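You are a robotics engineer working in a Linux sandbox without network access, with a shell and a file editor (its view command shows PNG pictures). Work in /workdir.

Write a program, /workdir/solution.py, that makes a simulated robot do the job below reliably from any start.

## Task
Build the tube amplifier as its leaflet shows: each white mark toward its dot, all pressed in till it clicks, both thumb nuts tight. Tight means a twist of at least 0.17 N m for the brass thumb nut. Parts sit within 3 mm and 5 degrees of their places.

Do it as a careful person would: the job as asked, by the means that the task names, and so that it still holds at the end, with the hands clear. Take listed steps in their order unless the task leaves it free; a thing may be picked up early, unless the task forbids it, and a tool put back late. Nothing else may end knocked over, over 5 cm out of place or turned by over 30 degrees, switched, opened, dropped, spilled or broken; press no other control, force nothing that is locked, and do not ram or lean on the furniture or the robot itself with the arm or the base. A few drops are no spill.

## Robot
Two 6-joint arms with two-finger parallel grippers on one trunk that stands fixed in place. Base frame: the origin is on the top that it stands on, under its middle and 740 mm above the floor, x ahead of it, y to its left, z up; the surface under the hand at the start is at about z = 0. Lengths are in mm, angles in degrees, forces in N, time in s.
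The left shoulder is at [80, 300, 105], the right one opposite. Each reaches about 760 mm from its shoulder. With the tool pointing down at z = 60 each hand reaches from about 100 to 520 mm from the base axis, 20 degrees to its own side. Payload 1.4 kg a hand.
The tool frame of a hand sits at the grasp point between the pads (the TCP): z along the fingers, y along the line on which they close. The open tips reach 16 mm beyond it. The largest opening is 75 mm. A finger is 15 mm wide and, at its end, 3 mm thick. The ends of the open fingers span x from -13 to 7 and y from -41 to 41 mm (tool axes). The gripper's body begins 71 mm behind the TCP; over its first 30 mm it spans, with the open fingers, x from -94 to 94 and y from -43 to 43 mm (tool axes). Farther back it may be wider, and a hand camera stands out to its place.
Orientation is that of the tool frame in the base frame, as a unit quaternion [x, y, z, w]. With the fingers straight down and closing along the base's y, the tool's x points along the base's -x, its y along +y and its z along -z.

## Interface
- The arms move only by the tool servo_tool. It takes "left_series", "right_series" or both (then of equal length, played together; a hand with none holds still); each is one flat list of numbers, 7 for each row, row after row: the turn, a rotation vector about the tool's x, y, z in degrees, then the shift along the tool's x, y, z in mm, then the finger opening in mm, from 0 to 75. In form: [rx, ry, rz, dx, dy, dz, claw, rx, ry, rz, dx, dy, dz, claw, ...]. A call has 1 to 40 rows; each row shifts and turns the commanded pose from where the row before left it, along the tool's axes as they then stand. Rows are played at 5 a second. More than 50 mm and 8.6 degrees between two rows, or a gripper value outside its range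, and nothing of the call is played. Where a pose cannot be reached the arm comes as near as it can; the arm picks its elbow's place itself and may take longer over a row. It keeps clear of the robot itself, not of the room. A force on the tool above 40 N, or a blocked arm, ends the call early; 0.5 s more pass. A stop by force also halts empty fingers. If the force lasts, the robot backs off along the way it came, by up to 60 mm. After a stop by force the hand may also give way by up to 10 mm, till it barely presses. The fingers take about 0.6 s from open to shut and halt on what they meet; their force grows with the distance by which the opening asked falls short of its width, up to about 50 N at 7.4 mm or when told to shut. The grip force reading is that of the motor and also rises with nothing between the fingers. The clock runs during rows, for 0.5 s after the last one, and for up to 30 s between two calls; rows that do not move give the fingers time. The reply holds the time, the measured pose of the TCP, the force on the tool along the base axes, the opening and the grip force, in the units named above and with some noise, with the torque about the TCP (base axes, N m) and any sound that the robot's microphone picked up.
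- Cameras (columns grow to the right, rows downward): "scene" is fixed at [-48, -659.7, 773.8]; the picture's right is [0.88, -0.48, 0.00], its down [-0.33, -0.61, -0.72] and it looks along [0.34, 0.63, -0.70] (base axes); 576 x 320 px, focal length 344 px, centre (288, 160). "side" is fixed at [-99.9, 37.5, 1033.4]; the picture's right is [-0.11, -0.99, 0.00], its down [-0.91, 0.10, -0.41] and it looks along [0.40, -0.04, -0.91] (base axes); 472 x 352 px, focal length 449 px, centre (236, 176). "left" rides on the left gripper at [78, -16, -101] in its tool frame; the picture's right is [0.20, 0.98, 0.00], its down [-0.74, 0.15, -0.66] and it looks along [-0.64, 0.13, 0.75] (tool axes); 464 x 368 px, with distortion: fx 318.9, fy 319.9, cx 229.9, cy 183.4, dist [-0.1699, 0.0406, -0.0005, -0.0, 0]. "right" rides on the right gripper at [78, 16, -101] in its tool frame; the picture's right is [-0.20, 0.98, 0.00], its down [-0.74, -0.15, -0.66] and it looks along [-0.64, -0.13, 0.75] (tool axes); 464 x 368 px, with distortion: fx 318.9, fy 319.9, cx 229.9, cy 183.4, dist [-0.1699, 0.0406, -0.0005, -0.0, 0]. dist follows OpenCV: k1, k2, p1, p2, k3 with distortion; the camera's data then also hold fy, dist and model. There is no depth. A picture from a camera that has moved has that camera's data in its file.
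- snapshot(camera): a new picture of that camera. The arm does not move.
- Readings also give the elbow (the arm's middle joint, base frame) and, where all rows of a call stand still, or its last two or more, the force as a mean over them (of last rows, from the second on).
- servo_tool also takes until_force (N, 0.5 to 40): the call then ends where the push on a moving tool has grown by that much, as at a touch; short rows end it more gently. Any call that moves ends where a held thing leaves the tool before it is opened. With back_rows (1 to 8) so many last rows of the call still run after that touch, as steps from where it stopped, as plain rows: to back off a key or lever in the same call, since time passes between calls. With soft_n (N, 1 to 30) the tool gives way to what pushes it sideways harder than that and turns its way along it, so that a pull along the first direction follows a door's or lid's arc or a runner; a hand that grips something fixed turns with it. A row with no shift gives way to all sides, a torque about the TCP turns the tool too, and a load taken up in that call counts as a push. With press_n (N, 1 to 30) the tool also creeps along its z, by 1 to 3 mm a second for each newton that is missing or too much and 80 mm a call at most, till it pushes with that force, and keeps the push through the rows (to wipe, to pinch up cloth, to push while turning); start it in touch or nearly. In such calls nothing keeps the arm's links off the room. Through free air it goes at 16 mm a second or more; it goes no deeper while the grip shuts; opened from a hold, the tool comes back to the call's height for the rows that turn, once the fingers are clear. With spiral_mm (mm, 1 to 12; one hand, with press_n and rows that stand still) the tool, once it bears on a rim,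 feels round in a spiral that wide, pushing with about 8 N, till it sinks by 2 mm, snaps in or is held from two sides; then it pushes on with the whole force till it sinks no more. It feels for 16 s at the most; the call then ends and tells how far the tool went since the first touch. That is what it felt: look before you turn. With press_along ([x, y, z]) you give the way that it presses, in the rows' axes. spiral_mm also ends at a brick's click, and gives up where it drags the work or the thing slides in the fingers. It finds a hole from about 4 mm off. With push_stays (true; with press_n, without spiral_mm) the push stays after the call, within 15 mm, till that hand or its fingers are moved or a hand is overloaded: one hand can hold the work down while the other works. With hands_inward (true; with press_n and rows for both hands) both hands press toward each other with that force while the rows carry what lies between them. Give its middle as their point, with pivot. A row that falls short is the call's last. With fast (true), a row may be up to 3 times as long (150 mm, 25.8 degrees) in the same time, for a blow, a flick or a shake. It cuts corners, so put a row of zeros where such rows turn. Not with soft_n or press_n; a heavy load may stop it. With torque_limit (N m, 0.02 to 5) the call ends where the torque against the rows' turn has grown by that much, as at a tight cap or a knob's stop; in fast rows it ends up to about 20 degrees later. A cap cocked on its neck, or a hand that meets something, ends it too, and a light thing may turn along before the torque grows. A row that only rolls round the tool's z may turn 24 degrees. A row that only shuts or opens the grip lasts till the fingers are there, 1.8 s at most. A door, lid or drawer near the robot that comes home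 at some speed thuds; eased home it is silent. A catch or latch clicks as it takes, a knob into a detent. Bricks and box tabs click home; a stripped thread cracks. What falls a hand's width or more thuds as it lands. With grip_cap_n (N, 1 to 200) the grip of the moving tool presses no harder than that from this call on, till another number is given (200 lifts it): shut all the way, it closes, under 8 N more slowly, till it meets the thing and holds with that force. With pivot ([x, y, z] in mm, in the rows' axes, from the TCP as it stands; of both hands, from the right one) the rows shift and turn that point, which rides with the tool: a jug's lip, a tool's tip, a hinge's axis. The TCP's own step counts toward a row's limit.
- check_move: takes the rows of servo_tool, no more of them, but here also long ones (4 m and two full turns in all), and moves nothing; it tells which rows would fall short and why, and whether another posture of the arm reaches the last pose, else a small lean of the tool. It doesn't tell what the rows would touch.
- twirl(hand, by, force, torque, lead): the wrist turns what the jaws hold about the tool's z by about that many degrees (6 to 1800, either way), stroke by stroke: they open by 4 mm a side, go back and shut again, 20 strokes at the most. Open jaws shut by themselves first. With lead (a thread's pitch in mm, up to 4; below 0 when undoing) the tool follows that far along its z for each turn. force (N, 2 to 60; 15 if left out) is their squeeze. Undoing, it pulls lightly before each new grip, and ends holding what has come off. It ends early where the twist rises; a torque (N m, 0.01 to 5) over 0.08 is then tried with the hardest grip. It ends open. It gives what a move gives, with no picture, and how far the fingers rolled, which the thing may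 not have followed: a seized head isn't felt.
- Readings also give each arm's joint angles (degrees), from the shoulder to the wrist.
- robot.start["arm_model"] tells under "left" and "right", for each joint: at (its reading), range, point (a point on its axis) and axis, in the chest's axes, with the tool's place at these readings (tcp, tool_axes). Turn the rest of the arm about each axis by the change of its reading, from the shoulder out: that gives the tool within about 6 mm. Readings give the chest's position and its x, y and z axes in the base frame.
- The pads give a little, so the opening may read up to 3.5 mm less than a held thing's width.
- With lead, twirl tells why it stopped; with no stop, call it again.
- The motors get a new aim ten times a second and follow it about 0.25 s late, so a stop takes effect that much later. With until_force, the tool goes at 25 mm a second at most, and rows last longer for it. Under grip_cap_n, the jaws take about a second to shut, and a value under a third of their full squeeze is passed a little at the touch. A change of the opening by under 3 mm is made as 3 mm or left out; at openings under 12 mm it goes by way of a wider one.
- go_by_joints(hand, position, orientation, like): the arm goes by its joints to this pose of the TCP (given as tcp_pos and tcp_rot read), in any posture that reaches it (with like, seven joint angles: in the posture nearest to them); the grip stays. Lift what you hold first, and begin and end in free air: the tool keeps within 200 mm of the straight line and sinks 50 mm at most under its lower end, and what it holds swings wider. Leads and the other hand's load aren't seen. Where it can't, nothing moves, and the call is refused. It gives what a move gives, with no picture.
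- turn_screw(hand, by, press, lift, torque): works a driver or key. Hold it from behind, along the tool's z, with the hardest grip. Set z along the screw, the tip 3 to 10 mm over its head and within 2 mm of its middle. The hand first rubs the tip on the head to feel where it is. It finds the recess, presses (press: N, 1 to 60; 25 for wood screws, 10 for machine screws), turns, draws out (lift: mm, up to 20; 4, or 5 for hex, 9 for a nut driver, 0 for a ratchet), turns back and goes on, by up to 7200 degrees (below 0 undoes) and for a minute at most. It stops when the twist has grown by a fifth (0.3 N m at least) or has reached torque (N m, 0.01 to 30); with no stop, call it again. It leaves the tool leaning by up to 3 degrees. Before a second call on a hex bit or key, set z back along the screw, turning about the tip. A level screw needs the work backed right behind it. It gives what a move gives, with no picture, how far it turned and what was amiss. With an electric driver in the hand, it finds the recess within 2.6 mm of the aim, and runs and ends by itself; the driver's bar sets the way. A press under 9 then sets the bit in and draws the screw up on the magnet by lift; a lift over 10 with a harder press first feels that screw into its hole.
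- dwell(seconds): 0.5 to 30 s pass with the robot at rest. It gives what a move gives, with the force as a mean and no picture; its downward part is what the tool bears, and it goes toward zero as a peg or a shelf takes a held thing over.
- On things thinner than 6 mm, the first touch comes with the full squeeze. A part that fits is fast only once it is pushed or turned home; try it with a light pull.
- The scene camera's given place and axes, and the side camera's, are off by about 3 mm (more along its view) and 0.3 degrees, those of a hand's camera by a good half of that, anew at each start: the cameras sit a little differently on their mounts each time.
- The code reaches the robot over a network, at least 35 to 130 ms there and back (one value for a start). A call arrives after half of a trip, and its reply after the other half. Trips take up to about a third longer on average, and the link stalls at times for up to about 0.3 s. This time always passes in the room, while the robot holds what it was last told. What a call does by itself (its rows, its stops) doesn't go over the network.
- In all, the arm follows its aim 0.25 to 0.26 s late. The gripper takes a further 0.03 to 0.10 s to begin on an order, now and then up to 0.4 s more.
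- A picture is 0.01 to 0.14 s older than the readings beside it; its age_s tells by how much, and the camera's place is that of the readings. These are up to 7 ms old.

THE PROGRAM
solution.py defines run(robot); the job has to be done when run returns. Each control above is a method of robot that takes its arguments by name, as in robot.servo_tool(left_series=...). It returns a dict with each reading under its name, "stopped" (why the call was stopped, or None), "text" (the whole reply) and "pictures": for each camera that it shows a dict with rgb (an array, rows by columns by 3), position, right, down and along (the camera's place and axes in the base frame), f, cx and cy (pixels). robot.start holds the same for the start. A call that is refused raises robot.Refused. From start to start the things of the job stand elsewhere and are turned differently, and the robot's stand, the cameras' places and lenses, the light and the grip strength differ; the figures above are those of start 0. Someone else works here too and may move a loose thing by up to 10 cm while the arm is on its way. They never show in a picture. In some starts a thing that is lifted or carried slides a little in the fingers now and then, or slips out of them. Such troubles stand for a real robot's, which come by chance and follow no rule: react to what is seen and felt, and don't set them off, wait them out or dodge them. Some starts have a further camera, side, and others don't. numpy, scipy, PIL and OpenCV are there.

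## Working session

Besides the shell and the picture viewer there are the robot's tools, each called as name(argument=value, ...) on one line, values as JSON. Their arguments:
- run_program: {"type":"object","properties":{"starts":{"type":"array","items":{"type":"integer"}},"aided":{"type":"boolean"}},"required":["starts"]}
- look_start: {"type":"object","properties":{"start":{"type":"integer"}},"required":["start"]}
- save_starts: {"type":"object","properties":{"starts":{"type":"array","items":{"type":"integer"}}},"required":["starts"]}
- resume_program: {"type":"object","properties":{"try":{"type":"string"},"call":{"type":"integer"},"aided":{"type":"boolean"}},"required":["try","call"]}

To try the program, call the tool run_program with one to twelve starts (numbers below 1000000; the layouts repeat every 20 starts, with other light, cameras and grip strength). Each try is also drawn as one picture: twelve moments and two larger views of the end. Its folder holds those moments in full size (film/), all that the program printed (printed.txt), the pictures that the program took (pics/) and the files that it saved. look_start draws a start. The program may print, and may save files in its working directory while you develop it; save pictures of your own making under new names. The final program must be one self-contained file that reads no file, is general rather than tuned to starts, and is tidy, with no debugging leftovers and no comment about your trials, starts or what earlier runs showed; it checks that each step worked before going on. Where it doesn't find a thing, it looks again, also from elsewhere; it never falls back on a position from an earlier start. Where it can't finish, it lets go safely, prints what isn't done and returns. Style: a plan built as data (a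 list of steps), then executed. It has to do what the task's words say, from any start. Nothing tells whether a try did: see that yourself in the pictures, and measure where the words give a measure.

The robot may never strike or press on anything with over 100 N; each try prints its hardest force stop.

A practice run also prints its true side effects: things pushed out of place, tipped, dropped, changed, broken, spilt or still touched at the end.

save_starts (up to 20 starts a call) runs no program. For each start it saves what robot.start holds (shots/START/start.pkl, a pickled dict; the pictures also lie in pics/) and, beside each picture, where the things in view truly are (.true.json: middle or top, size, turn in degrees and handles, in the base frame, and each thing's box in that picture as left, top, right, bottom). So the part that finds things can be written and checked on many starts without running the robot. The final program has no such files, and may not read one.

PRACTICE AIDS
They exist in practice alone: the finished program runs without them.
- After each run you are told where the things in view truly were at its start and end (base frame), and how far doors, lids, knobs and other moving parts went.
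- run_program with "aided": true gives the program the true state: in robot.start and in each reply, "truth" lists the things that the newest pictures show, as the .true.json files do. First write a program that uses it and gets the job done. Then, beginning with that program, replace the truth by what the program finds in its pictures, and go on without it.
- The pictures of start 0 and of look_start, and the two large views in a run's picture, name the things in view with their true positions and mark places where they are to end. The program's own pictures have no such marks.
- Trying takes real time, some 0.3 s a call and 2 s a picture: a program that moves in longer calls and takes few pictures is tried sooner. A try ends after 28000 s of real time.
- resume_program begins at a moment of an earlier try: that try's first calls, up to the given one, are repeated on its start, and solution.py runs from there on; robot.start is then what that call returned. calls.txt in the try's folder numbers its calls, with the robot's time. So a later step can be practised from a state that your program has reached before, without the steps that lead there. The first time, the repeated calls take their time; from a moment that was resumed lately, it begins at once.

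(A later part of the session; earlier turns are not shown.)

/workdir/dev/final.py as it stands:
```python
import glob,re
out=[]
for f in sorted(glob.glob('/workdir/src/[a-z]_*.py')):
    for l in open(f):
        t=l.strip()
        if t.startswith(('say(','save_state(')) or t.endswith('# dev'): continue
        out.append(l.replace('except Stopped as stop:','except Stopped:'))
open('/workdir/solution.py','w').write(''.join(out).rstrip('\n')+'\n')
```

```bash
cd /workdir; ls; wc -l src/*; cat build.sh; ls runs | tail -5
```

```text
__pycache__
a.png
build.sh
dev
mont.py
p
pics
runs
shots
solution.py
src
start0
up.py
v
   125 src/a_base.py
   255 src/b_arm.py
   248 src/c_view.py
   110 src/d_chassis.py
   277 src/e_parts.py
   256 src/e_search.py
   115 src/f_space.py
   329 src/g_bench.py
   717 src/h_hands.py
   215 src/i_guard.py
   193 src/j_nuts.py
    65 src/z_run.py
  2905 total
#!/bin/bash
# build.sh [files after src/[a-y]*.py]; "final" = no hooks
cd /workdir
if [ "$1" = final ]; then python3 dev/final.py; else cat src/[a-y]_*.py "${@:-src/z_run.py}" dev/hooks.py > solution.py; fi
cat src/[a-y]_*.py > dev/lib.py; python3 -m py_compile solution.py
056_start308
056_start309
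056_start310
056_start311
057_start304
```

```bash
cd /workdir; cat src/a_base.py src/b_arm.py
```

```text
"""Builds the tube amplifier of the leaflet with two soft arms and their hand cameras.

The arms' readings are off by degrees, so each arm is first calibrated on the chassis, whose
shape is known. Every part is found by its outline, and steered into its place by a picture
that shows the part and the chassis together. Lengths are in mm, angles in degrees.
"""
import functools
import itertools
from dataclasses import dataclass, replace
from typing import Callable

import cv2
import numpy as np
from scipy.sparse.csgraph import dijkstra
from scipy.spatial.transform import Rotation

UP = np.array([0.0, 0.0, 1.0])
HANDS = ("left", "right")


class Trouble(Exception):
    """A step did not go as it should."""


class Stopped(Trouble):
    """A move ended early."""


# ---------------------------------------------------------------- geometry

def turn(vector):
    """The rotation matrix of a rotation vector."""
    return cv2.Rodrigues(np.radians(np.asarray(vector, float)))[0]


def angles(rotation):
    """The rotation vector of a rotation matrix."""
    skew = (rotation - rotation.T)[[2, 0, 1], [1, 2, 0]] / 2
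    sine, cosine = np.linalg.norm(skew), (np.trace(rotation) - 1) / 2
    if cosine < -0.9:
        return Rotation.from_matrix(rotation).as_rotvec(degrees=True)
    return np.degrees(skew * (np.arctan2(sine, cosine) / sine if sine > 1e-9 else 1.0))


def frame(place=(0, 0, 0), rotation=np.eye(3)):
    pose = np.eye(4)
    pose[:3, :3], pose[:3, 3] = rotation, place
    return pose


def upright(place, yaw=0.0):
    return frame(place, turn(UP * yaw))


def tool_pose(place, yaw, lean):
    """Fingers down, closing level, and leaning away from the camera's side by lean."""
    return frame(place, turn(UP * yaw) @ turn([0, -lean, 0]) @ np.diag([-1.0, 1.0, -1.0]))


def inverse(pose):
    return frame(-pose[:3, 3] @ pose[:3, :3], pose[:3, :3].T)


def carry(pose, points):
    return np.asarray(points, float) @ pose[:3, :3].T + pose[:3, 3]


def shifted(pose, shift):
    return frame(pose[:3, 3] + shift, pose[:3, :3])


def nudged(pose, step):
    """The pose shifted by step[:3] and turned about its own origin by step[3:]."""
    return frame(pose[:3, 3] + step[:3], turn(step[3:]) @ pose[:3, :3])


def gap(start, end):
    """The step that nudges start into end."""
    return np.r_[end[:3, 3] - start[:3, 3], angles(end[:3, :3] @ start[:3, :3].T)]


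def between(start, end, shift, swing):
    """Poses from start (left out) to end, at most shift and swing apart."""
    step = gap(start, end)
    count = int(max(np.linalg.norm(step[:3]) / shift, np.linalg.norm(step[3:]) / swing)) + 1
    return [nudged(start, step * (i + 1) / count) for i in range(count)]


def unit(vector):
    return vector / np.linalg.norm(vector)


def wrap(angle):
    return (angle + 180.0) % 360.0 - 180.0


def bearing(vector):
    return float(np.degrees(np.arctan2(vector[1], vector[0])))


def yaw_of(pose):
    """The heading of an upright thing or of a hand whose fingers close level."""
    return wrap(bearing(pose[:3, 1]) - 90.0)


def lean_of(pose):
    return float(np.degrees(np.arctan2(-pose[2, 0], -pose[2, 2])))


def tilt_of(pose):
    return float(np.degrees(np.arccos(np.clip(pose[2, 2], -1, 1))))


def minimise(misses, values, rounds=4, outlier=3.0):
    """Gauss-Newton on misses that are scaled to their deviations; large ones count less."""
    values = np.array(values, float)
    for done in range(rounds):
        miss = misses(values)
        slopes = np.array([misses(values + step) - miss for step in np.eye(len(values)) * 0.01]).T
        slopes *= 100.0
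        weights = outlier / np.maximum(np.abs(miss), outlier) if done else np.ones(len(miss))
        values -= np.linalg.lstsq(slopes * np.sqrt(weights)[:, None], miss * np.sqrt(weights))[0]
    return values


# ---------------------------------------------------------------- the arms

class Chain:
    """The kinematics of one arm, with a model of how its readings err."""

    # Joint offsets, sag of the three pitch joints, shift and turn of the base and of the camera.
    SPREAD = np.repeat([0.7, 3.0, 0.7, 3.0, 0.7, 1.8, 0.2], 3)
    # The joints' springs in N m per radian.
    STIFFNESS = np.array([85.0, 85.0, 85.0, 11.0, 11.0, 11.0])
    # Points in the left hand's tool frame, and how far they have to stay from its own upper arm.
    BUMPERS = np.array([(77, -20, -129, 80), (78, 0, -101, 80), (0, 0, 0, 80), (-40, 0, -65, 129)])

    def __init__(self, model, chest):
        self.used = [i for i, axis in enumerate(model["axis"]) if any(axis)]
        self.home = np.array(model["at"])[self.used]
        self.limits = np.array(model["range"])[self.used]
        self.points = carry(chest, np.array(model["point"])[self.used])
        axes = np.array(model["axis"])[self.used] @ chest[:3, :3].T
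        self.axes = axes / np.linalg.norm(axes, axis=1, keepdims=True)
        tool_axes = Rotation.from_matrix(np.array(model["tool_axes"]).T).as_matrix()
        self.tool = chest @ frame(model["tcp"], tool_axes)
        self.home_jacobian = self.forward(self.home)[1]
        self.side = np.sign(self.points[0, 1])
        self.errors = np.zeros(len(self.SPREAD))
        self.berth = 0.0

    def forward(self, joints):
        """The tool's pose, its Jacobian and the joints' places."""
        rotation, shift, points, axes = np.eye(3), np.zeros(3), [], []
        for point, axis, angle in zip(self.points, self.axes, joints - self.home):
            points.append(rotation @ point + shift)
            axes.append(rotation @ axis)
            rotation = rotation @ turn(axis * angle)
            shift = points[-1] - rotation @ point
        pose = frame(shift, rotation) @ self.tool
        axes, points = np.array(axes), np.array(points)
        return pose, np.vstack([np.radians(np.cross(axes, pose[:3, 3] - points)).T, axes.T]), points

    def solve(self, pose):
        """Joint angles for a pose, whatever their limits, or None."""
        joints = self.home
        for _ in range(30):
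            reached, jacobian, _ = self.forward(joints)
            miss = gap(reached, pose)
            if np.abs(miss).max() < 0.02:
                return self.home + wrap(joints - self.home)
            step = np.linalg.solve(jacobian.T @ jacobian + 1e-3 * np.eye(6), jacobian.T @ miss)
            joints = joints + step * min(1.0, 20.0 / np.abs(step).max())
        return None

    def margin(self, joints):
        return min((joints - self.limits[:, 0]).min(), (self.limits[:, 1] - joints).min())

    def offsets(self, jacobian, errors):
        offsets = errors[:6].copy()
        offsets[1:4] += errors[6:9] * (self.home_jacobian - jacobian)[2, 1:4] / np.radians(300.0)
        return offsets

    def footing(self, errors):
        """The base's displacement, given that the TCP is read about right at the start."""
        drift = self.home_jacobian[:3] @ errors[:6]
        return nudged(frame(self.tool[:3, 3]), errors[9:15]) @ frame(-self.tool[:3, 3] - drift)

    def correction(self, joints, errors=None):
        """The transform that takes a read pose to the true one."""
        errors = self.errors if errors is None else errors
        read, jacobian, _ = self.forward(joints)
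        true = self.forward(joints + self.offsets(jacobian, errors))[0]
        return self.footing(errors) @ true @ inverse(read)

    def mount(self, nominal, errors=None):
        """The camera's pose in the tool's frame."""
        return nudged(nominal, (self.errors if errors is None else errors)[15:])

    def joints_for(self, pose):
        """What the joints read when the tool truly is at this pose, or None."""
        joints = self.solve(inverse(self.footing(self.errors)) @ pose)
        if joints is None:
            return None
        return joints - self.offsets(self.forward(joints)[1], self.errors)

    def reaches(self, pose, margin=2.5):
        """Whether the joints allow the pose, as read and in truth, and the hand clears its arm."""
        joints, true = self.joints_for(pose), self.solve(pose)
        if joints is None or true is None:
            return False
        if self.margin(joints) < margin or self.margin(true) < margin - 1.5:
            return False
        read, _, (_, shoulder, elbow, *_) = self.forward(joints)
        upper_arm = np.vstack([np.linspace(shoulder - 100 * UP, shoulder, 4),
                               np.linspace(shoulder, elbow, 10)])
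        hand = carry(read, self.BUMPERS[:, :3] * [1, self.side, 1])
        room = np.linalg.norm(upper_arm[:, None] - hand, axis=2) - self.BUMPERS[:, 3]
        return room.min() > self.berth

    def wound(self, joints, lever, force):
        """How far a force, at a lever from the TCP, winds the joints' springs."""
        jacobian = self.forward(joints + self.errors[:6])[1]
        torque = np.degrees(jacobian[:3]).T @ force + jacobian[3:].T @ np.cross(lever, force)
        return np.degrees(torque / 1000 / self.STIFFNESS)

    def loaded(self, aim, lever, force):
        """The aim that makes the hand, resting at aim, push with just this force."""
        joints = self.solve(aim)
        if joints is None:
            raise Trouble("a pose is out of reach")
        wound = self.forward(joints + self.wound(joints, lever, force))[0]
        return wound @ inverse(self.forward(joints)[0]) @ aim


class Link:
    """The robot, its newest reply and what it has heard."""

    def __init__(self, robot):
        self.robot, self.reply, self.sounds = robot, robot.start, []

    def call(self, control, **arguments):
        reply = getattr(self.robot, control)(**arguments)
        self.sounds += [line for line in reply["text"].splitlines() if line.startswith("heard")]
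        return reply

    def play(self, aims, rest=0, **options):
        """Sends the commanded poses of one or both arms as rows, which count in tenths."""
        count = max(map(len, aims.values())) + rest
        for first in range(0, count, 40):
            series = {}
            for arm, poses in aims.items():
                rows = []
                for index in range(first, min(first + 40, count)):
                    step = inverse(arm.aim) @ poses[index] if index < len(poses) else np.eye(4)
                    row = np.round([*angles(step[:3, :3]), *step[:3, 3], arm.claw], 1)
                    arm.aim = arm.aim @ frame(row[3:6], turn(row[:3]))
                    rows += row.tolist()
                series[arm.name + "_series"] = rows
            try:
                self.reply = self.call("servo_tool", **series, **options)
                short = [line for line in self.reply["text"].splitlines() if "out of reach" in line]
                stopped = self.reply["stopped"] or " ".join(short)
            except self.robot.Refused as refusal:
                stopped = str(refusal)
            if stopped:
                for arm in aims:
                    arm.aim = arm.reading
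                    if "robot's body" in stopped:
                        arm.chain.berth = min(16.0, arm.chain.berth + 8.0)
                raise Stopped(stopped)

    def heard(self, sound):
        return any(sound in line for line in self.sounds)


class Arm:
    """Moves one hand through true poses."""

    OPEN = 75.0

    def __init__(self, link, name):
        self.link, self.name, start = link, name, link.robot.start
        chest = frame(start["chest position"], np.array(start["chest axes"]).T)
        self.chain = Chain(start["arm_model"][name], chest)
        self.base, self.side = self.chain.points[0], self.chain.side
        self.rest = np.array([260.0, self.base[1], 210.0])
        self.aim = self.reading
        self.claw = self.OPEN
        # The camera's given place is off by a shift that stays the same in the base frame.
        camera = picture_pose(start["pictures"][name])
        self.lens = frame((78, -16 * self.side, -101), (inverse(self.reading) @ camera)[:3, :3])
        self.misplaced = (camera - self.reading @ self.lens)[:3, 3]
        # The part in the hand, its pose there as last seen, and as it was taken.
        self.part = self.hold = self.taken = None
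        # Where along the tool's y the camera sees the fingers meet.
        self.middle = 0.0

    def read(self, quantity):
        return np.array(self.link.reply["%s_%s" % (self.name, quantity)], float)

    @property
    def reading(self):
        return frame(self.read("tcp_pos"), Rotation.from_quat(self.read("tcp_rot")).as_matrix())

    @property
    def joints(self):
        return self.read("joint angles")[self.chain.used]

    @property
    def pose(self):
        return self.chain.correction(self.joints) @ self.reading

    @property
    def opening(self):
        return float(self.read("opening"))

    @property
    def parked(self):
        return np.linalg.norm(self.pose[:3, 3] - self.rest) < 30

    @property
    def lag(self):
        """How far the hand is from where it is told to be."""
        return float(np.linalg.norm(gap(self.reading, self.aim)[:3]))

    def as_read(self, pose):
        joints = self.chain.joints_for(pose)
        if joints is None:
            raise Trouble("a pose is out of the %s arm's reach" % self.name)
        return inverse(self.chain.correction(joints)) @ pose

    def play(self, aims, rest=0, **options):
        self.link.play({self: aims}, rest, **options)

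    def move(self, *poses, step=20.0, swing=6.0, rest=0):
        """Goes through true poses in straight lines."""
        aims = [self.aim]
        for pose in poses:
            aims += between(aims[-1], self.as_read(pose), step, swing)
        self.play(aims[1:], rest)

    def nudge(self, change, step=20.0, rest=0):
        """Shifts and turns the commanded pose."""
        change = np.r_[change, np.zeros(6 - len(change))]
        self.play(between(self.aim, nudged(self.aim, change), step, 6.0), rest)

    def settle(self, pose, within=0.8, tries=5):
        """Works against the joints' friction till the hand is at the pose."""
        for _ in range(tries):
            miss = gap(self.pose, pose)
            there = np.linalg.norm(miss[:3]) < within and np.linalg.norm(miss[3:]) < 0.8
            if there or self.lag > 18:
                break
            self.nudge(miss * [0.8, 0.8, 0.6, 0.6, 0.6, 0.6])

    def gives(self):
        """Whether what the hand holds follows a light pull upward."""
        low = self.pose[2, 3]
        self.nudge(UP * (9 + max(0.0, self.reading[2, 3] - self.aim[2, 3])), step=4)
        say('  pulled', round(self.pose[2, 3] - low, 1), self.read('contact_force'))
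        return self.pose[2, 3] - low > 2.5

    def fingers(self, opening, rest=2, **options):
        self.claw = float(np.clip(opening, 0.0, self.OPEN))
        self.play([], rest, **options)

    def look(self):
        """A picture of the hand's camera, placed by the calibrated readings."""
        view = View(self.link.call("snapshot", camera=self.name)["pictures"][self.name])
        view.hand, view.joints, view.opening = self.name, self.joints, self.opening
        view.reading = shifted(view.pose, -self.misplaced) @ inverse(self.lens)
        self.place(view)
        return view

    def place(self, view, errors=None):
        view.mount = self.chain.mount(self.lens, errors)
        view.pose = self.chain.correction(view.joints, errors) @ view.reading @ view.mount
```

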